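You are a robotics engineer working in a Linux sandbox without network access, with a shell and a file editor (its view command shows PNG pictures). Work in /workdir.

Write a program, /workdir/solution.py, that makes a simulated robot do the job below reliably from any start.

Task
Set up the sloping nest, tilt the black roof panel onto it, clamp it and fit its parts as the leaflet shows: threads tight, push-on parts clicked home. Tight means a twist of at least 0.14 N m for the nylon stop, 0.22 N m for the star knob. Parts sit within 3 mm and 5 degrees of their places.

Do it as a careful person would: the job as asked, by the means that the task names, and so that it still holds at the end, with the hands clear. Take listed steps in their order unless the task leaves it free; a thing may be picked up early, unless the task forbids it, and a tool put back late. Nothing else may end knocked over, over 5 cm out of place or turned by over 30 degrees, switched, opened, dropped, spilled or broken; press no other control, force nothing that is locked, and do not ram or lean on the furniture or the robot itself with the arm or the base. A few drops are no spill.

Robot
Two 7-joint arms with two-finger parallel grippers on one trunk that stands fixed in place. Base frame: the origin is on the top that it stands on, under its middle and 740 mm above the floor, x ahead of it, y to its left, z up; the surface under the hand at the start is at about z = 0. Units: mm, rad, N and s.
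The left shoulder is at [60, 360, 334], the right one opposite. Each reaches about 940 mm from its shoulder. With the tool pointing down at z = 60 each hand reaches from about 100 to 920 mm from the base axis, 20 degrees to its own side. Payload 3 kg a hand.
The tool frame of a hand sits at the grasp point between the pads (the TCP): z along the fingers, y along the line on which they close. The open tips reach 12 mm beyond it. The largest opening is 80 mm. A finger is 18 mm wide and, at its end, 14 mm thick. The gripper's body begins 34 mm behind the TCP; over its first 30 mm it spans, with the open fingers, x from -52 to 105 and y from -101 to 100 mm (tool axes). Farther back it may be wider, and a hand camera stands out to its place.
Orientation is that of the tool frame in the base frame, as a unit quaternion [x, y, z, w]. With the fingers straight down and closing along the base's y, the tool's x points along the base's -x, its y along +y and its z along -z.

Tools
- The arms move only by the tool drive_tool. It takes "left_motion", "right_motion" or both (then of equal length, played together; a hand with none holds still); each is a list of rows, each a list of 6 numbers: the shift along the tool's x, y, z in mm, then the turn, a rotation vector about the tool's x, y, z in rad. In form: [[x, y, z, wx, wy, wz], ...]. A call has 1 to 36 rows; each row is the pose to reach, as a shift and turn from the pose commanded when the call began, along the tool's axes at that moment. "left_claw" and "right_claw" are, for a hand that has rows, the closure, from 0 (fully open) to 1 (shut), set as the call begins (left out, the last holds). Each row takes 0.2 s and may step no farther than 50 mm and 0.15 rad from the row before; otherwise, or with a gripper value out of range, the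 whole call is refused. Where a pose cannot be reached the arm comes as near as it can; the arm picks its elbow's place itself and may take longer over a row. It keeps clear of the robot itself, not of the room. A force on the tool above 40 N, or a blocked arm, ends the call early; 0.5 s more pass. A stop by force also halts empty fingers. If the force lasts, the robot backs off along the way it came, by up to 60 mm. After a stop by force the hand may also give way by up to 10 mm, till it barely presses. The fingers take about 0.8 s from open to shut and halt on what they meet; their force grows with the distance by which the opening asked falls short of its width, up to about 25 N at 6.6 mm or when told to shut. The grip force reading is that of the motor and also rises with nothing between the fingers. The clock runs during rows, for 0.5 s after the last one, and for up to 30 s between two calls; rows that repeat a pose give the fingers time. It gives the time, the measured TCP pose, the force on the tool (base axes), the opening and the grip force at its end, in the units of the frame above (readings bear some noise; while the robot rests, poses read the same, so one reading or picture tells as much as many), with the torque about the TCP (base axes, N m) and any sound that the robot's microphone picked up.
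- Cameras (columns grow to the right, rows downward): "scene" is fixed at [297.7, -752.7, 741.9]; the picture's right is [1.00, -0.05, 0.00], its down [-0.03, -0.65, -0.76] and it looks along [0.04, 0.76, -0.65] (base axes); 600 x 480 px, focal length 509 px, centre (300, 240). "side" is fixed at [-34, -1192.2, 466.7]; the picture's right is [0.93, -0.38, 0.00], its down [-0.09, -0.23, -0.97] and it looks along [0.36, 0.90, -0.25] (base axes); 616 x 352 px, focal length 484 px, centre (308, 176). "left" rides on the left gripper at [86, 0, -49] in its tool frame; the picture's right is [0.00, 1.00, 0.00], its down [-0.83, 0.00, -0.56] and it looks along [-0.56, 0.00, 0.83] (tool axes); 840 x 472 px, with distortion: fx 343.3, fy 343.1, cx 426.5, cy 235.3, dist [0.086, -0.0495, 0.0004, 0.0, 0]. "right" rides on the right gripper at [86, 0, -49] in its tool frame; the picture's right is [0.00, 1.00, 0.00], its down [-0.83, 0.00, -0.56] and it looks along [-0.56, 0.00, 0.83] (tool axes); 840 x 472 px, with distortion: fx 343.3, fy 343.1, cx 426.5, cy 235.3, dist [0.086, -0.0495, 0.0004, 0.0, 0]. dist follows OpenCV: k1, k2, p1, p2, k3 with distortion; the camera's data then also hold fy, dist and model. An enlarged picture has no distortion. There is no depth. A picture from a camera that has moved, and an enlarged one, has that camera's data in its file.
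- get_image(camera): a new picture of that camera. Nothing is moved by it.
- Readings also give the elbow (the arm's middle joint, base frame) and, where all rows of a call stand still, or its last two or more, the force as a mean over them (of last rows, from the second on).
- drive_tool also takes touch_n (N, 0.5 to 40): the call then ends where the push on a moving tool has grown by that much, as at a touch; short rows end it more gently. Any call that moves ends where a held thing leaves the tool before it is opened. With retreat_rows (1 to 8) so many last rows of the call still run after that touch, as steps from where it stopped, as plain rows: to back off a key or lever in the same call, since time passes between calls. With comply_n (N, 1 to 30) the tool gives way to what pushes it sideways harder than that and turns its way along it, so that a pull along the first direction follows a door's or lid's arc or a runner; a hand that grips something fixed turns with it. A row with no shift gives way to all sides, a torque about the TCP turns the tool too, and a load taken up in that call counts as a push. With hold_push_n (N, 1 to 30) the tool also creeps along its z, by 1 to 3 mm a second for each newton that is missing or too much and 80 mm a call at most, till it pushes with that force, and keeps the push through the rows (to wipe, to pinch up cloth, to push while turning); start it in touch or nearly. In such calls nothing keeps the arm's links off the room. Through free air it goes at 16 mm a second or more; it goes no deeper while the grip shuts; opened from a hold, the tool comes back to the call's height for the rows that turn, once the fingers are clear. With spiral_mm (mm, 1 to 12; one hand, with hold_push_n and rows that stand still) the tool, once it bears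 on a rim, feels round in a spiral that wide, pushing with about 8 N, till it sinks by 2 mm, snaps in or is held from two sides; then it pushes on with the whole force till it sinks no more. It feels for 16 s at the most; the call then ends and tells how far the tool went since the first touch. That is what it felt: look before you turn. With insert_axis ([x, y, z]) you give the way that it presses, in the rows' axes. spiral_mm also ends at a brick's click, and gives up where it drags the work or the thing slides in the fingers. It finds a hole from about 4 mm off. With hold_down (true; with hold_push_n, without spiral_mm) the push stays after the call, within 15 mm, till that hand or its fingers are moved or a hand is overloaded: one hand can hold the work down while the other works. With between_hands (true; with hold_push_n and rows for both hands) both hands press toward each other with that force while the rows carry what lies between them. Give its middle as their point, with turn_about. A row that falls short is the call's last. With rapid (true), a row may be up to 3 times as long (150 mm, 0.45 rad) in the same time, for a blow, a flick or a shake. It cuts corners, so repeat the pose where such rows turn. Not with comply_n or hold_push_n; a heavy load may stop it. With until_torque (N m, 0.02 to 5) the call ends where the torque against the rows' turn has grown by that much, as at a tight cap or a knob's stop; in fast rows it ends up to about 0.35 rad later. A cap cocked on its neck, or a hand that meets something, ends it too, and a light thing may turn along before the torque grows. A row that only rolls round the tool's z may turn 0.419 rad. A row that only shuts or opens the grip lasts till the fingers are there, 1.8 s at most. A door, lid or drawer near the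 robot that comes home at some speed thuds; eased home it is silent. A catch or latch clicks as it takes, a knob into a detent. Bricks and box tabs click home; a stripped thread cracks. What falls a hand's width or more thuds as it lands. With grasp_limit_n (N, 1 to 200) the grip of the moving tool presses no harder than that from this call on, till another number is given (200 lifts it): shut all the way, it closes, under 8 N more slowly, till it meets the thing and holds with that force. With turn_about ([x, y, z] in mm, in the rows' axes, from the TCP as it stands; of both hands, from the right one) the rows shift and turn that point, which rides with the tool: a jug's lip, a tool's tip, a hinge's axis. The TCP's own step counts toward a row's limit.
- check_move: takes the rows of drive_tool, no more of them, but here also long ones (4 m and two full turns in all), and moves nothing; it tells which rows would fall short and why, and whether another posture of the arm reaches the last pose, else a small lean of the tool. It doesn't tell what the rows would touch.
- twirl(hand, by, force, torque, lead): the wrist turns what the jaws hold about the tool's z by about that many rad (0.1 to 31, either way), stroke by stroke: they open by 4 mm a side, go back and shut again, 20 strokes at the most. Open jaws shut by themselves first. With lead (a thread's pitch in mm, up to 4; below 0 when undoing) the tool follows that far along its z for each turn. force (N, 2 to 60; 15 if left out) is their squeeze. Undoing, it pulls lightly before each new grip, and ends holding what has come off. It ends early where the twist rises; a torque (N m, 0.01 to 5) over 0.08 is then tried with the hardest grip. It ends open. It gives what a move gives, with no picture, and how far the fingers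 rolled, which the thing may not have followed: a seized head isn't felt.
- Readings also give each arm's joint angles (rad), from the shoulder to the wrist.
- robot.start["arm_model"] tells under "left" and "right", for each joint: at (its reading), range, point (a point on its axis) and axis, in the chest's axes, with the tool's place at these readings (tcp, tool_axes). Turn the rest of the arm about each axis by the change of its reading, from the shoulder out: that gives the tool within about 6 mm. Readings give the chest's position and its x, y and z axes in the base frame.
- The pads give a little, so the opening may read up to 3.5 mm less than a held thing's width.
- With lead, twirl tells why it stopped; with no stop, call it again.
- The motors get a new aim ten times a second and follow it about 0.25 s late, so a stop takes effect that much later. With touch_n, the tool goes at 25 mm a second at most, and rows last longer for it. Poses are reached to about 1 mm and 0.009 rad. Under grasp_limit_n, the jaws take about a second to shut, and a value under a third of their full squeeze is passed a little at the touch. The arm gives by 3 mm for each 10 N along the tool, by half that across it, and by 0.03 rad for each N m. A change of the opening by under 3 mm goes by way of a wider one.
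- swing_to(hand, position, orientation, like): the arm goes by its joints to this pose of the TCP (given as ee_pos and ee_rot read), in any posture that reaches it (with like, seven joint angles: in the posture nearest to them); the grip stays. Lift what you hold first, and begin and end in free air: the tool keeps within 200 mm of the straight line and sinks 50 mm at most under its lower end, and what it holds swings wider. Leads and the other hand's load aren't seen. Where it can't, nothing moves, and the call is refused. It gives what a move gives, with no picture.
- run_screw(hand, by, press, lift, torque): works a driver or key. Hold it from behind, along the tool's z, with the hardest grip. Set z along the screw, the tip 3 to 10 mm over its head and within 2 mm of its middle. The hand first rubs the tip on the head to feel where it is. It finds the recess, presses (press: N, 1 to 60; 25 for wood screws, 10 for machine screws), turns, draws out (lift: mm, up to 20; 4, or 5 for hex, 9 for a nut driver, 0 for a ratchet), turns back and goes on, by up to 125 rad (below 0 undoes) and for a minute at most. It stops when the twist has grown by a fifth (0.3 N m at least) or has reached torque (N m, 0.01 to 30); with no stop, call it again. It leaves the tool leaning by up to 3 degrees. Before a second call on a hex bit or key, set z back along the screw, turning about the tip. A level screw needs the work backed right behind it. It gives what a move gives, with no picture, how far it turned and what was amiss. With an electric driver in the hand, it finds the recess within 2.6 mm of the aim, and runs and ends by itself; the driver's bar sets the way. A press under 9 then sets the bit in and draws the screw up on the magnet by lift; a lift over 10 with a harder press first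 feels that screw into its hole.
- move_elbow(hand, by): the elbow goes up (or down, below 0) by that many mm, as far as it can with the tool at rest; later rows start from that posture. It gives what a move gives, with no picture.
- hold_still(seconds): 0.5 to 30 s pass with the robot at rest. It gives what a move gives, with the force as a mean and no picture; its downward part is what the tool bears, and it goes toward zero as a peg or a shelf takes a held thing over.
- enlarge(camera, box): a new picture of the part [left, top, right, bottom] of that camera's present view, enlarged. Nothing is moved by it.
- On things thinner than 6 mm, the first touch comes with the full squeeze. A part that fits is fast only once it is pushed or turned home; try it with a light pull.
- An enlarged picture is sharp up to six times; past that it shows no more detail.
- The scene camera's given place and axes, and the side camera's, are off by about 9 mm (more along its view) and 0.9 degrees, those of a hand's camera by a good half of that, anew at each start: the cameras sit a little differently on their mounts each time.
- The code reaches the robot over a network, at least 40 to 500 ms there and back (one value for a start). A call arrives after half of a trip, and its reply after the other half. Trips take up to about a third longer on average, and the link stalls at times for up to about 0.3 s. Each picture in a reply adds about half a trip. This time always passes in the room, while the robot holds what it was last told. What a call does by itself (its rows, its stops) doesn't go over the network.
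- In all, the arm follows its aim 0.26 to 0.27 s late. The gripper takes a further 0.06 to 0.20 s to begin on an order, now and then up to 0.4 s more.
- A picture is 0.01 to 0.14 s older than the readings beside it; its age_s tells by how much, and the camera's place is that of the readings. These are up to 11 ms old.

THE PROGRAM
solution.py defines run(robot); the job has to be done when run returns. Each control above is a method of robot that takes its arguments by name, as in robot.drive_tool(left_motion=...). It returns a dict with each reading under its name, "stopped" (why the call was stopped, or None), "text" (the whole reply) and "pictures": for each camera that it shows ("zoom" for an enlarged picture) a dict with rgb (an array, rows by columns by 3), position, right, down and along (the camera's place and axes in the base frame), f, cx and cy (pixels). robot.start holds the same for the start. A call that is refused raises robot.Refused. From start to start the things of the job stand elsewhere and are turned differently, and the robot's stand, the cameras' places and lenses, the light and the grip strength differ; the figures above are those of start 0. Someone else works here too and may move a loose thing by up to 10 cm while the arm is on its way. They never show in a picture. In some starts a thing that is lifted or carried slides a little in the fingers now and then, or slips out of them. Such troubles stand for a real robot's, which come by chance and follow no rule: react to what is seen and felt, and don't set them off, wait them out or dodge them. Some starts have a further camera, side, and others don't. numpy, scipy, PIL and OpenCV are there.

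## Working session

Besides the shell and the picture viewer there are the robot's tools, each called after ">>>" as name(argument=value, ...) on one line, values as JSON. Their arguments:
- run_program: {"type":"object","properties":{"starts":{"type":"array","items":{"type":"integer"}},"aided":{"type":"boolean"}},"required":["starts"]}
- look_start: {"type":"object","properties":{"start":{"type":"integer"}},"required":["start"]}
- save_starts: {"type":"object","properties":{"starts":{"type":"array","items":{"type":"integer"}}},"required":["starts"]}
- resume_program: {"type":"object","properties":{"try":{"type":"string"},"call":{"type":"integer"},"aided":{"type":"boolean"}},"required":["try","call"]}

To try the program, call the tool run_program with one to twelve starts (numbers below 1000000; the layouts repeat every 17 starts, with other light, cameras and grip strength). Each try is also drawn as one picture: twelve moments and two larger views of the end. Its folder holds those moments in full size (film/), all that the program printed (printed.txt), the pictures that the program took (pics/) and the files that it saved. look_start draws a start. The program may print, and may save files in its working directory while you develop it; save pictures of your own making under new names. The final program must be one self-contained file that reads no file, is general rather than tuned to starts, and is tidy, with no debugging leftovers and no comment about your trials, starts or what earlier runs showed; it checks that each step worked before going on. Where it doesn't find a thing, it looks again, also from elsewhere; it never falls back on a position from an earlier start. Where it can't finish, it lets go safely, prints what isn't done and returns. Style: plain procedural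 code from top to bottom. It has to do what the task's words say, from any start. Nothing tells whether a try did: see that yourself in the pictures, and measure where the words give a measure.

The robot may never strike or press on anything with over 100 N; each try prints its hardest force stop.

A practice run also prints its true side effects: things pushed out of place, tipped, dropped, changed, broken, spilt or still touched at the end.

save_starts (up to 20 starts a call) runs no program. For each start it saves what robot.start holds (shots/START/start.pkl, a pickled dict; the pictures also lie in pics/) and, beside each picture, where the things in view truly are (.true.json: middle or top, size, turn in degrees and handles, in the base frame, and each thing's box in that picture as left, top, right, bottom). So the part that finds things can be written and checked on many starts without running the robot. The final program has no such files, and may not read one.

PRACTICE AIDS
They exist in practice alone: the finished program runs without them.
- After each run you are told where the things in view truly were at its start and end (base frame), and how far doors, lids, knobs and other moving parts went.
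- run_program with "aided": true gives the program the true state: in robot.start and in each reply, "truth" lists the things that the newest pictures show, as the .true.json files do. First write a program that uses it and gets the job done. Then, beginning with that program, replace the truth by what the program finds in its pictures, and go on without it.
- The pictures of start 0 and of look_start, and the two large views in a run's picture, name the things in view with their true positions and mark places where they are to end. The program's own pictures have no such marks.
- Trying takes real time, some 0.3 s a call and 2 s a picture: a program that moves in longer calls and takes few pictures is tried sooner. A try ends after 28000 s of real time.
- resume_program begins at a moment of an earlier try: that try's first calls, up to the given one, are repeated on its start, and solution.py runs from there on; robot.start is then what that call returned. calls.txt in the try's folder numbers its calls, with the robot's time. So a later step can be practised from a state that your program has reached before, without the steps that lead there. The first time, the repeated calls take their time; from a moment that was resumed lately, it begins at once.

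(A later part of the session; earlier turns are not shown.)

```bash
cd /workdir && wc -l src/*.py && cat mk.sh && cat src/1_head.py src/2_shapes.py
```

```text
   64 src/1_head.py
  176 src/2_shapes.py
  322 src/3_motion.py
  277 src/4_vision.py
  204 src/5_parts.py
  265 src/6_grasps.py
  244 src/7_handling.py
   83 src/8_panel.py
   57 src/9_run.py
   48 src/debug.py
    1 src/t_all.py
   45 src/t_stress.py
    8 src/t_survey.py
    9 src/t_x.py
 1803 total
#!/bin/bash
# usage: mk.sh test_file   (dev build)   |  mk.sh final
cd /workdir/src
if [ "$1" = final ]; then cat [0-9]_*.py > ../solution.py; else cat [0-9]_*.py $1 debug.py > ../solution.py; fi
python -m py_compile ../solution.py && python -m pyflakes ../solution.py 2>/dev/null | head
"""Builds the sunroof module in the order of its leaflet.

Everything is located by fitting its known shape to the edges in the hand cameras' pictures.
Poses are 4 x 4 matrices in the base frame; lengths are in mm and angles in degrees unless noted.
"""
from itertools import product

import cv2
import numpy as np
from numpy.linalg import inv, norm
from scipy.optimize import least_squares
from scipy.spatial.transform import Rotation

HANDS = ("left", "right")
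job = {}  # the robot, its newest readings and what is known about the bench


# ---------------------------------------------------------------- poses

def unit(v):
    return v / np.maximum(norm(v, axis=-1, keepdims=True), 1e-9)


def frame(axes, origin):
    pose = np.eye(4)
    pose[:3, :3], pose[:3, 3] = axes, origin
    return pose


def shift(x, y, z):
    return frame(np.eye(3), (x, y, z))


def turn(axis, degrees):
    return frame(Rotation.from_euler(axis, degrees, degrees=True).as_matrix(), 0)


def from_row(row):
    """The pose for a shift and a rotation vector (rad)."""
    return frame(Rotation.from_rotvec(row[3:]).as_matrix(), row[:3])


def to_row(pose):
    return np.r_[pose[:3, 3], Rotation.from_matrix(pose[:3, :3]).as_rotvec()]


def moved(pose, points):
    return np.asarray(points, float) @ pose[:3, :3].T + pose[:3, 3]


def apart(a, b):
    """Distance and angle between two poses."""
    row = to_row(inv(a) @ b)
    return norm(row[:3]), np.degrees(norm(row[3:]))


def lean(a, b):
    """Angle between the z axes of two poses."""
    return np.degrees(np.arccos(np.clip(a[:3, 2] @ b[:3, 2], -1, 1)))


DOWN = turn("y", 180)


# ---------------------------------------------------------------- shapes

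def solid(rings, spacing=3.0, foot=True, weight=1.0):
    """A convex body through stacked anticlockwise rings: samples on its edges, and its faces."""
    rings = np.array(rings, float)
    onward = np.roll(rings, -1, 1)
    walls = unit(np.cross(onward[:-1] - rings[:-1], rings[1:] - rings[:-1]))
    lid = np.tile(unit(rings[-1].mean(0) - rings[0].mean(0)), (1, rings.shape[1], 1))
    faces = np.concatenate([-lid, walls, lid])
    first = 0 if foot else 1
    tails = np.concatenate([rings[first:], rings[:-1]]).reshape(-1, 3)
    edges = np.concatenate([onward[first:], rings[1:]]).reshape(-1, 3) - tails
    face_a = np.concatenate([faces[first:-1], walls]).reshape(-1, 3)
    face_b = np.concatenate([faces[first + 1:], np.roll(walls, 1, 1)]).reshape(-1, 3)
    length = norm(edges, axis=1)
    count = np.ceil(length / spacing).astype(int)
    i = np.repeat(np.arange(len(tails)), count)
    share = np.concatenate([(np.arange(n) + 0.5) / n for n in count])[:, None]
    normals = np.concatenate([walls.reshape(-1, 3), -lid[0, :1], lid[0, :1]])
    anchors = np.concatenate([rings[:-1].reshape(-1, 3), rings[0, :1], rings[-1, :1]])
    return dict(point=tails[i] + share * edges[i], way=unit(edges)[i], face_a=face_a[i], face_b=face_b[i],
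                weight=weight * (length / count / spacing)[i], corners=rings.reshape(-1, 3),
                normals=normals, offsets=(normals * anchors).sum(1))


def block(x0, x1, y0, y1, z0, z1, **options):
    (x0, x1), (y0, y1) = sorted((x0, x1)), sorted((y0, y1))
    return solid([[(x0, y0, z), (x1, y0, z), (x1, y1, z), (x0, y1, z)] for z in (z0, z1)], **options)


def lathe(profile, x=0, y=0, sides=24, lobes=0.0, pose=np.eye(4), **options):
    """A turned body from (radius, height) pairs; lobes makes it a six-pointed star."""
    a = np.arange(sides) * 2 * np.pi / sides
    wave = lobes * np.cos(6 * a)
    return solid([moved(pose, np.c_[x + (r + wave) * np.cos(a), y + (r + wave) * np.sin(a), np.full(sides, z)])
                  for r, z in profile], **options)


def circle(radius, z, x=0, y=0):
    """The rim of a hole or inlay, in an upper face or, at z = 0, in the underside."""
    return lathe([(radius, z), (radius, z + 0.1)], x, y, foot=False, pose=np.eye(4) if z else DOWN)


def pin(x, y, radius, z0, z1):
    return lathe([(radius, z0), (radius, z1 - 1.2), (radius - 1, z1)], x, y, 12, foot=False, weight=0.4)


def shape(*solids):
    whole = {key: np.concatenate([s[key] for s in solids]) for key in ("point", "way", "face_a", "face_b", "weight")}
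    whole["sharp"] = (whole["face_a"] * whole["face_b"]).sum(1) < 0.8
    whole["cloud"] = whole["point"][np.unique(np.round(whole["point"] / 4), axis=0, return_index=True)[1]]
    whole["middle"] = (whole["point"].min(0) + whole["point"].max(0)) / 2
    whole["size"] = norm(whole["cloud"] - whole["middle"], axis=1).max()
    whole["inner"] = 0.7 * whole["cloud"] + 0.3 * whole["middle"]
    whole["solids"] = solids
    return whole


def outside(body, points):
    """How far points are outside a convex body; below 0 inside it."""
    return (points @ body["normals"].T - body["offsets"]).max(1)


def nest_shape():
    """x runs up the slope, y to the left and z off the plate, from midway between the pad pins."""
    solids = [block(-133.8, 124.6, -204, 204, -10, 0, spacing=8, foot=False),
              block(-128.2, -111.8, -42.7, 42.7, 0, 0.3, foot=False)]
    for s in (-1, 1):
        for x in (-60, 60):
            solids += [lathe([(11.8, 0), (11.8, 5.3)], x, s * 110, 6, foot=False), pin(x, s * 110, 4, 5.3, 16)]
        solids += [lathe([(12, 0), (12, 5.2)], -117.7, s * 70), pin(-117.7, s * 70, 4, 5.2, 15.5),
                   block(-13.7, 13.7, s * 162, s * 202.6, 0, 35.1),
                   pin(0, s * 176, 4, 35.1, 60.1), pin(0, s * 194, 2.5, 35.1, 43.7)]
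    return shape(*solids)


def panel_shape():
    """Axes as the panel lies on the nest, from the middle of its underside."""
    solids = [block(-105, 105, -160, 160, 0, 4, spacing=8, weight=0),
              block(-89.4, -74.7, -30.4, 30.4, 4, 4.4, foot=False), block(-52, -14, -30, 30, 4, 6, foot=False),
              block(22, 72, -56, 58, 4, 6, foot=False), pin(47, 36, 5, 6, 16.6), pin(47, 16, 2.5, 6, 13.4)]
    for s in (-1, 1):
        solids += [block(-105, 105, s * 152.3, s * 160, 0, 6, spacing=8),
                   block(s * 97.3, s * 105, -152.3, 152.3, 0, 6, spacing=8),
                   block(-90, 90, s * 98.2, s * 100.2, 4, 21, spacing=6, foot=False, weight=0.5),
                   block(-90, 90, s * 119.8, s * 121.8, 4, 21, spacing=6, foot=False, weight=0.5),
                   block(-19, 72, s * 91, s * 95, 4, 9, weight=0),
                   lathe([(9, 4), (9, 6)], -72, s * 66, foot=False),
                   pin(-72, s * 66, 4, 6, 16), pin(-74, s * 110, 3, 6, 16), pin(-33, s * 17, 3, 6, 15)]
    return shape(*solids)


NEST = nest_shape()
NEST_RISE = shift(0, 0, 112.4) @ turn("y", -30)  # from the nest's footprint to its plate
PANEL = panel_shape()
PANEL_PLACE = shift(-0.4, 0, 27.6)
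BEARER_HEIGHT = 35

# From the nest's footprint: the bench, the wall behind it, the leaflet on its stand and the nest's foot.
BENCH = block(-2000, 2000, -2000, 2000, -500, 0, spacing=4000)
WALL = block(390, 900, -2000, 2000, 0, 2000, spacing=4000)
LEAFLET = solid([[(x, y, z) for x, z in ((165, 0), (165, 112), (345, 395), (600, 395), (600, 0))]
                 for y in (-235, 235)], spacing=12)
NEST_FOOT = shape(block(-108, 122, -190, 190, 0, 12, spacing=6), block(90, 100, -165, 165, 0, 150, spacing=6))

# The foot of the robot's post, and the columns of its two arms.
POST = shape(lathe([(48, 0), (48, 40)], spacing=6), block(-60, 60, -28, 28, 88, 112, spacing=6))
TRUNK = [*POST["solids"], *[block(-95, 85, y - 95, y + 95, 0, 25, spacing=20) for y in (-360, 360)],
         *[lathe([(72, 0), (58, 400)], 60, y, 12, spacing=20) for y in (-360, 360)]]

# Balls (x, y, z, radius) round the post and the columns, which the robot will not enter.
KEPT_FREE = np.array([(4 - 0.31 * z, 0, z, 52) for z in range(0, 700, 50)]
                     + [(60, y, z, r) for y in (-360, 360) for z, r in ((30, 99), (85, 99), (135, 99), (230, 72))])
SELF_MARGIN = 14  # how near the robot lets its moving links come to each other

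# Tool frame: the gripper's body, wrist and its nose, counterweight, camera and camera boom as x, y and z ranges.
HAND_BODY = [(-20, 20, -102, 102, -108, -34), (-44, 44, -30, 30, -165, -104), (-27, 27, -88, 88, -158, -104),
             (-52, -20, -18, 18, -92, -54), (66, 105, -17, 17, -94, -56), (20, 70, -8, 8, -104, -74)]

ROUND = range(0, 360, 15)
BENCH_COLOUR = (-52, 25, 0.08, 0.3, 0)

# A part's origin is where its underside meets its place; the fingers close along its x.
#   colour: hue and its spread, least and most saturation (against the nest's grey), least lightness
#   grip: the y at which the fingers hold it, and the heights that they may choose from, best first
#   alike: the turns about z that leave it the same
#   entry: how far above its place it first meets anything
#   snaps, torque: whether it clicks home, and the twist (N m) that tightens its thread
KINDS = {
    "rest pad": dict(
        shape=shape(lathe([(14, 0), (14, 20), (12.2, 22)]), circle(4.6, 0)),
        colour=(-26, 11, 0.35, 3, 0), grip=(0, (16, 24)), alike=ROUND, entry=11, snaps=True),
    "nylon stop": dict(
        shape=shape(lathe([(12, 0), (12, 48.8), (9.2, 52)]), circle(4.6, 0)),
        colour=(-55, 70, 0.02, 0.24, 0.85), grip=(0, (26, 38, 51)), alike=ROUND, entry=11, torque=0.2),
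    "clamp bar": dict(
        shape=shape(block(-11, 11, -20, 26, 0, 14), block(-11, 11, -28, -20, 0, 14), circle(4.8, 14),
                    circle(3.3, 14, y=18), circle(5.4, 0), circle(3.9, 0, y=18)),
        colour=(-84, 14, 0.3, 3, 0), grip=(-1, (15, 19)), alike=(0,), entry=26),
    "star knob": dict(
        shape=shape(lathe([(9.2, 0), (9.2, 17)]), circle(6, 29.2), circle(4.6, 0),
                    lathe([(15.9, 17), (15.9, 27.6), (14.4, 29.1)], sides=48, lobes=-1.5)),
        colour=(-3, 12, 0.3, 3, 0), grip=(0, (25, 31)), alike=range(0, 360, 60), entry=12, torque=0.3),
    "rail buffer": dict(
        shape=shape(lathe([(8, 0), (8, 32), (6, 34)]), circle(3.6, 0)),
        colour=(-144, 25, 0.3, 3, 0), grip=(0, (30, 36)), alike=ROUND, entry=16, snaps=True),
    "rail slider": dict(
        shape=shape(block(-8, 8, -22, 22, 0, 14.2), block(-6, 6, -11.6, 11.6, 14.2, 36, foot=False)),
        colour=(-55, 70, 0.02, 0.24, 0.85), grip=(0, (31, 38)), alike=(0, 180), entry=16),
    "drain spout": dict(
        shape=shape(lathe([(9.5, 0), (9.5, 16)]), lathe([(6.2, 16), (6.2, 21)]), lathe([(7.5, 21), (6.1, 27)]),
                    lathe([(7.5, 27), (5.9, 34)]), circle(4.2, 34), circle(4.6, 0)),
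        colour=(125, 35, 0.15, 3, 0), grip=(0, (15.5, 20.5)), alike=ROUND, entry=11, snaps=True),
    "motor": dict(
        shape=shape(block(-22, 22, -28, 20, 0, 27.8), lathe([(15.3, 27.8), (15.3, 32.2)]),
                    lathe([(16, 28), (16, 82), (14, 84)], pose=shift(0, 0, 16) @ turn("x", 90), foot=False),
                    lathe([(6, 84), (6, 88)], pose=shift(0, 0, 16) @ turn("x", 90), foot=False),
                    circle(5.6, 0), circle(3.4, 0, y=-20)),
        colour=(0, 180, 0, 0.13, 0), grip=(-16, (17, 27)), alike=(0,), entry=12, snaps=True),
    "control box": dict(
        shape=shape(block(-17, 17, -28, 28, 0, 22), circle(3.6, 0, y=-17), circle(3.6, 0, y=17),
                    *[block(-13, 13, y - 1, y + 1, 22, 22.6, foot=False, weight=0.3) for y in range(-21, 22, 6)]),
        colour=(-58, 35, 0.08, 0.35, 0), grip=(0, (16, 24)), alike=(0, 180), entry=10, snaps=True),
}

# The leaflet's steps on the nest and on the panel: each part with its place there.
NEST_STEPS = ([("rest pad", shift(x, y, 5.8)) for x in (60, -60) for y in (110, -110)]
              + [("nylon stop", shift(-117.7, y, 5.8)) for y in (70, -70)])
CLAMP_STEPS = ([("clamp bar", turn("z", side) @ shift(0, 176, 35.1)) for side in (0, 180)]
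               + [("star knob", shift(0, y, 49.1)) for y in (176, -176)])
PANEL_STEPS = ([("rail buffer", shift(-74, y, 6)) for y in (110, -110)]
               + [("rail slider", shift(-43.4, y, 6) @ turn("z", 90)) for y in (110, -110)]
               + [("drain spout", shift(-72, y, 6)) for y in (66, -66)]
               + [("motor", shift(47, 36, 6)), ("control box", shift(-33, 0, 6))])
```

```bash
cd /workdir && cat src/3_motion.py
```

```text
# ---------------------------------------------------------------- the arms

def command(name, **arguments):
    """Runs one of the robot's controls and keeps its readings and what was heard."""
    reply = getattr(job["robot"], name)(**arguments)
    job["readings"] = reply
    job["heard"] += [line for line in reply["text"].splitlines() if line.startswith("heard")]
    return reply


def tool(hand):
    readings = job["readings"]
    return frame(Rotation.from_quat(readings[hand + "_ee_rot"]).as_matrix(), readings[hand + "_ee_pos"])


def joints(hand):
    return np.array(job["readings"][hand + "_joint angles"])


def opening(hand):
    return job["readings"][hand + "_width"]


def other(hand):
    return HANDS[hand == "left"]


def read_arm(start, hand):
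    model, chest = start["arm_model"][hand], np.array(start["chest position"])
    axes = Rotation.from_matrix(np.transpose(model["tool_axes"])).as_matrix()
    return dict(at=np.array(model["at"]), low=np.array(model["range"])[:, 0], high=np.array(model["range"])[:, 1],
                point=chest + model["point"], axis=unit(np.array(model["axis"])),
                tool=frame(axes, chest + model["tcp"]))


def forward(hand, postures):
    """Tool poses, and a point and the axis of every joint, for rows of joint angles."""
    arm = job["arm"][hand]
    postures = np.atleast_2d(postures)
    chain = np.tile(np.eye(4), (len(postures), 1, 1))
    link, points, axes = chain.copy(), [], []
    for point, axis, angles in zip(arm["point"], arm["axis"], (postures - arm["at"]).T):
        points.append(chain[:, :3, :3] @ point + chain[:, :3, 3])
        axes.append(chain[:, :3, :3] @ axis)
        link[:, :3, :3] = Rotation.from_rotvec(np.outer(angles, axis)).as_matrix()
        link[:, :3, 3] = point - link[:, :3, :3] @ point
        chain = chain @ link
    return chain @ arm["tool"], np.stack(points, 1), np.stack(axes, 1)


def solve(hand, goals, seeds):
    """Joint angles for tool poses, and how far (rad) each posture is from a limit; -1 if out of reach."""
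    low, high = job["arm"][hand]["low"], job["arm"][hand]["high"]
    goals, seeds, postures = np.array(goals), np.array(seeds, float), np.array(seeds, float)
    for pull in [0.15] * 30 + [0] * 10:
        poses, points, axes = forward(hand, postures)
        twist = Rotation.from_matrix(goals[:, :3, :3] @ poses[:, :3, :3].transpose(0, 2, 1)).as_rotvec()
        error = np.c_[(goals - poses)[:, :3, 3] / 300, twist]
        effect = np.concatenate([np.cross(axes, poses[:, None, :3, 3] - points) / 300, axes], 2)
        jacobian = effect.transpose(0, 2, 1)
        off_middle = (2 * postures - low - high) / (high - low)
        wish = -pull * (off_middle ** 5 * (1, 1, 1, 1, 1, 1, 0) + (postures - seeds) * (0, 0, 1, 0, 0, 0, 0))[..., None]
        change = effect @ inv(jacobian @ effect + 0.002 * np.eye(6)) @ (error[..., None] - jacobian @ wish) + wish
        postures += change[..., 0] / np.maximum(1, np.abs(change).max(1) / 0.4)
        postures[:, :6] = np.clip(postures[:, :6], low[:6], high[:6])
        postures[:, 6] -= 2 * np.pi * np.round((postures[:, 6] - (low[6] + high[6]) / 2) / (2 * np.pi))
    slack = np.minimum(postures - low, high - postures)
    slack[:, 3] = np.minimum(slack[:, 3], postures[:, 3] - 0.55)  # the elbow is straight before its limit
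    return postures, np.where(norm(error, axis=1) < 0.004, slack.min(1), -1)


def postures_for(hand, goals, manner=(0, 0)):
    """Postures for tool poses and their slack; manner gives the twist (rad) of the upper arm and of the forearm."""
    arm, goals = job["arm"][hand], np.array(goals)
    towards = goals[:, :3, 3] - arm["point"][0]
    flipped = abs(manner[1]) > 2
    seeds = np.tile([0, 0.5 * flipped, manner[0], 2.1 + 0.6 * flipped, manner[1], 1.2 - 1.2 * flipped, 0], (len(goals), 1))
    seeds[:, 0] = np.arctan2(towards[:, 1], towards[:, 0]) * arm["axis"][0, 2] - manner[0]
    return solve(hand, goals, seeds)


def parked(hand, wrists):
    """Resting postures with the forearm out to the side and the shoulder's narrow face to the other wrist."""
    arm = job["arm"][hand]
    towards = np.atleast_2d(wrists)[:, :2] - arm["point"][0, :2]
    facing = np.clip(np.arctan2(towards[:, 1], towards[:, 0]) * arm["axis"][0, 2], -1.1, 1.1)
    facing[norm(towards, axis=1) > 300] = 0.5
    return [0.15, -0.5, -1.4, 1.9, 0, 1.0, -0.8] + np.outer(facing, (1, 0, -1, 0, 0, 0, 0))


# ---------------------------------------------------------------- keeping clear

def wrist_of(poses):
    return poses[..., :3, 3] - 215 * poses[..., :3, 2]


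def arm_balls(hand, postures):
    """Balls that cover an arm's moving links: centres and radii. The first six are the shoulder and upper arm."""
    poses, points, axes = forward(hand, postures)
    shoulder, elbow, wrist = points[:, 1], points[:, 3], points[:, 5]
    balls = [(shoulder + s * axes[:, 1], 58) for s in (-75, 0, 75)]
    balls += [(shoulder + t * (points[:, 2] - shoulder), 60) for t in (0.3, 0.55, 0.8)]
    balls += [(elbow + s * axes[:, 3], 60) for s in (-50, 50)]
    balls += [(wrist - along * unit(wrist - elbow), 62) for along in (300, 230, 160)]
    balls += [(wrist - along * unit(wrist - elbow) + s * axes[:, 5], 48) for along, s in ((80, 70), (0, 80), (0, 0))]
    balls += [(wrist_of(poses) + ahead * poses[:, :3, 2], 46) for ahead in (0, 35, 70)]
    return np.stack([centre for centre, _ in balls], 1), np.array([radius for _, radius in balls])


def finger_boxes(width):
    sections = ((9, 0, 14, -6, 12), (10, 8, 20, -15, -6), (11, 9, 26, -34, -15))
    return [(-x, x, *sorted((s * (width / 2 + y0), s * (width / 2 + y1))), z0, z1)
            for x, y0, y1, z0, z1 in sections for s in (-1, 1)]


def surroundings(ignored=None):
    """What a hand has to keep off: a cloud of points, and the large bodies with their poses."""
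    footprint = job["nest"] @ inv(NEST_RISE)
    slabs = [(BENCH, footprint), (WALL, footprint), (LEAFLET, footprint), (NEST["solids"][0], job["nest"])]
    clouds = [moved(job["nest"], NEST["cloud"]), moved(footprint, NEST_FOOT["cloud"]),
              moved(footprint, LEAFLET["point"]), POST["cloud"]]
    if job["panel"] is not None:
        slabs.append((PANEL["solids"][0], job["panel"]))
        clouds.append(moved(job["panel"], PANEL["cloud"]))
    clouds += [moved(part["pose"], KINDS[part["kind"]]["shape"]["cloud"])
               for part in job["loose"] + job["fitted"] if part is not ignored]
    return np.concatenate(clouds), [(slab, inv(pose)) for slab, pose in slabs]


def box_gaps(boxes, points):
    """Distances from boxes, given as x, y and z ranges, to points; below 0 inside them."""
    boxes = np.array(boxes, float)[:, None]
    beyond = np.maximum(boxes[..., 0::2] - points, points - boxes[..., 1::2])
    return norm(np.maximum(beyond, 0), axis=2) + np.minimum(beyond.max(2), 0)


def hand_gap(pose, width, around, load=None, tips=1.0):
    """The least gap from a hand and its load to the surroundings; gaps at the fingertips count tips times."""
    cloud, slabs = around
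    boxes = np.array(finger_boxes(width) + HAND_BODY + ([] if load is None else [load]), float)
    corners = moved(pose, boxes[:, [(x, y, z) for x in (0, 1) for y in (2, 3) for z in (4, 5)]].reshape(-1, 3))
    points = moved(inv(pose), cloud)
    gaps = box_gaps(boxes, points[(np.abs(points - (25, 0, -55)) < (110, 125, 125)).all(1)]).min(1, initial=99)
    for slab, into_slab in slabs:
        gaps = np.minimum(gaps, outside(slab, moved(into_slab, corners)).reshape(-1, 8).min(1))
    to_trunk = box_gaps(boxes, moved(inv(pose), KEPT_FREE[:, :3])) - KEPT_FREE[:, 3]
    return min(tips * gaps[:2].min(), gaps[2:].min(), to_trunk.min())


def arm_gaps(hand, postures, others, around):
    """For each posture, the least gap from the arm to the robot and the large bodies, and from its hand to the arms."""
    centres, radii = arm_balls(hand, postures)
    links = np.broadcast_to(arm_balls(other(hand), others)[0], centres.shape)
    rest = np.concatenate([links, np.tile(KEPT_FREE[:, :3], (len(centres), 1, 1))], 1)
    rest_radii = np.r_[radii + SELF_MARGIN, KEPT_FREE[:, 3]]
    gaps = (norm(centres[:, 6:, None] - rest[:, None], axis=3) - radii[6:, None] - rest_radii).min((1, 2))
    for slab, into_slab in around[1]:
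        above = outside(slab, moved(into_slab, centres[:, 6:].reshape(-1, 3)))
        gaps = np.minimum(gaps, (above.reshape(len(centres), -1) - radii[6:]).min(1))
    for i, pose in enumerate(forward(hand, postures)[0]):
        arms = moved(inv(pose), np.concatenate([centres[i, :6], links[i]]))
        to_arms = box_gaps(finger_boxes(60) + HAND_BODY, arms) - np.r_[radii[:6], radii] - SELF_MARGIN
        gaps[i] = min(gaps[i], to_arms.min())
    return gaps


def clearance(hand, postures, around, load=None):
    """For each posture of an arm, the least gap to anything."""
    return np.minimum(arm_gaps(hand, postures, joints(other(hand)), around),
                      [hand_gap(pose, opening(hand), around, load) for pose in forward(hand, postures)[0]])


def raised(hand, posture):
    """A posture with the tool higher up and at a comfortable distance from the shoulder."""
    pose, shoulder = forward(hand, posture)[0][0], job["arm"][hand]["point"][0]
    out = (pose[:3, 3] - shoulder) * (1, 1, 0)
    goal = shift(*unit(out)[:2] * (np.clip(norm(out), 350, 680) - norm(out)), max(0, 300 - pose[2, 3])) @ pose
    return np.r_[solve(hand, [goal], [posture])[0][0, :6], posture[6]]


def plan_route(hand, goal, load):
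    """Postures that lead an arm to a goal clear of everything, or None; it grows a tree of routes from either end."""
    arm, ends, around = job["arm"][hand], np.array([joints(hand), goal]), surroundings()
    tight = np.minimum(clearance(hand, ends, around, load), 40)
    above = np.array([raised(hand, end) for end in ends])

    def clear(a, b):
        passed = np.linspace(a, b, int(np.abs(a - b).max() / 0.04) + 3)
        away = np.abs(passed[:, None] - ends)[..., :6].max(2)
        wanted = np.minimum(22, (tight - 0.3 * np.abs(tight) - 1 + 20 * away).min(1))
        return all((clearance(hand, passed[some], around, load) >= wanted[some]).all()
                   for some in (slice(1, None, 5), slice(None)))

    def nearest(routes, posture):
        return min(routes, key=lambda route: norm((route[-1] - posture) * (1, 1, 1, 1, 0.6, 0.6, 0.4)))

    trees = [[[ends[0]]], [[ends[1]]]]
    for attempt in range(600):
        side = attempt % 2
        aim = above[side] if attempt else ends[0]
        if attempt > 2:
            aim = job["dice"].dirichlet([0.4] * 4) @ np.r_[ends, above]
            aim += job["dice"].normal(size=7) * job["dice"].uniform(0.1, 0.9)
        route = nearest(trees[side], aim)
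        step = np.clip(aim, arm["low"] + 0.06, arm["high"] - 0.06) - route[-1]
        route = route + [route[-1] + step / max(1, np.abs(step).max() / (0.4 if attempt > 2 else 2))]
        if clear(*route[-2:]):
            trees[side].append(route)
            onward = nearest(trees[1 - side], route[-1])
            if clear(route[-1], onward[-1]):
                stops, path = [ends[0]], (onward + route[::-1] if side else route + onward[::-1])[1:]
                while path:
                    far = next(i for i in reversed(range(len(path))) if i == 0 or clear(stops[-1], path[i]))
                    stops, path = stops + [path[far]], path[far + 1:]
                return stops[1:]
    return None


# ---------------------------------------------------------------- moving

def rows_through(hand, path):
    return {hand + "_motion": [to_row(inv(tool(hand)) @ pose).tolist() for pose in path]}


def line_to(hand, goal, pace, grasp=np.eye(4)):
    """Tool poses, about pace mm apart, that take the tool or the thing in its grasp straight to a goal."""
    start = tool(hand) @ inv(grasp)
    row = to_row(inv(start) @ goal)
    count = int(np.clip(np.ceil(max(norm(row[:3]), 330 * norm(row[3:])) / pace), 1, 36))
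    return [start @ from_row(row * (i + 1) / count) @ grasp for i in range(count)]


def drive(hand, goal, pace=30, grasp=np.eye(4), **options):
    """Drives the tool or the thing in its grasp straight to a pose; tells whether nothing stopped it."""
    return not command("drive_tool", **rows_through(hand, line_to(hand, goal, pace, grasp)), **options)["stopped"]


def can_reach(hand, goal):
    return "fall short" not in job["robot"].check_move(**rows_through(hand, line_to(hand, goal, 15)))["text"]


def reach(hand, goal, within=0.9, pace=20, **options):
    """Drives to a pose and trims off what error is left; tells whether the tool got there."""
    for _ in range(4):
        distance, angle = apart(tool(hand), goal)
        if (distance < within and angle < max(0.6, within / 2)) or not drive(hand, goal, pace, **options):
            break
    return apart(tool(hand), goal)[0] < within + 1.5


def stay(hand, rows=1, **options):
    return command("drive_tool", **{hand + "_motion": [[0.0] * 6] * rows}, **options)


def set_fingers(hand, width):
    job["shut"][hand] = width == 0
    stay(hand, **{hand + "_claw": float(np.clip(1 - width / 80, 0, 1))})


def lower(hand):
    """Lowers a hand until what it holds rests on something."""
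    drive(hand, shift(0, 0, -tool(hand)[2, 3]) @ tool(hand), 5, touch_n=4)


def swing_once(hand, posture):
    """Moves an arm a short way to a posture, by rows if it cannot swing; tells whether it got there."""
    goal = forward(hand, posture)[0][0]
    try:
        command("swing_to", hand=hand, position=goal[:3, 3].tolist(), like=posture.tolist(),
                orientation=Rotation.from_matrix(goal[:3, :3]).as_quat().tolist())
    except job["robot"].Refused:
        count = int(np.abs(posture - joints(hand)).sum() / 0.055) + 2
        path = forward(hand, np.linspace(joints(hand), posture, count))[0]
        for first in range(1, count, 36):
            if (apart(tool(hand), path[first - 1])[0] > 8
                    or command("drive_tool", **rows_through(hand, path[first:first + 36]))["stopped"]):
                break
    distance, angle = apart(tool(hand), goal)
    return distance < 10 and angle < 3


def swing(hand, posture):
    """Moves an arm evenly in all joints to a posture, in legs that hardly bulge or sag; tells whether it got there."""
    start = joints(hand)
    passed = forward(hand, np.linspace(start, posture, 9))[0][:, :3, 3]
    bulge = norm(passed - np.linspace(passed[0], passed[-1], 9), axis=1).max()
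    sag = passed[[0, -1], 2].min() - passed[:, 2].min()
    legs = 1 + int(max(np.abs(posture - start)[:6].max() / 1.3, np.sqrt(bulge / 130), np.sqrt(sag / 25)))
    return all(swing_once(hand, stop) for stop in np.linspace(start, posture, legs + 1)[1:])


def holding(hand):
    """Whether a hand holds something; a grip that has gone slack is shut again first."""
    if job["shut"].get(hand) and job["readings"][hand + "_grip_force"] < 8:
        set_fingers(hand, 0)
    return opening(hand) > 6 and job["readings"][hand + "_grip_force"] >= 8


def travel(hand, posture, load=None):
    """Takes an arm to a posture, clear of everything; tells whether it got there, and with its load."""
    for _ in range(3):
        route = plan_route(hand, posture, load)
        if route and all(swing(hand, stop) and (load is None or holding(hand)) for stop in route):
            return True
        if load is not None and not holding(hand):
            break
        drive(hand, shift(0, 0, 30) @ tool(hand) @ shift(0, 0, -20), 8, touch_n=10)
    return False


def make_room(hand, pose):
    """Parks the other arm where it is least in the way of this hand at a pose."""
    posture = parked(other(hand), wrist_of(pose))[0]
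    if np.abs(joints(other(hand)) - posture).max() > 0.2 and not travel(other(hand), posture):
        raise RuntimeError(f"the {other(hand)} arm could not be moved aside")


def effort(hand, point):
    """How far a point is from a hand and from its shoulder, for choosing between the hands."""
    return 0.3 * norm(tool(hand)[:3, 3] - point) + max(450, norm((job["arm"][hand]["point"][0] - point)[:2]))
```

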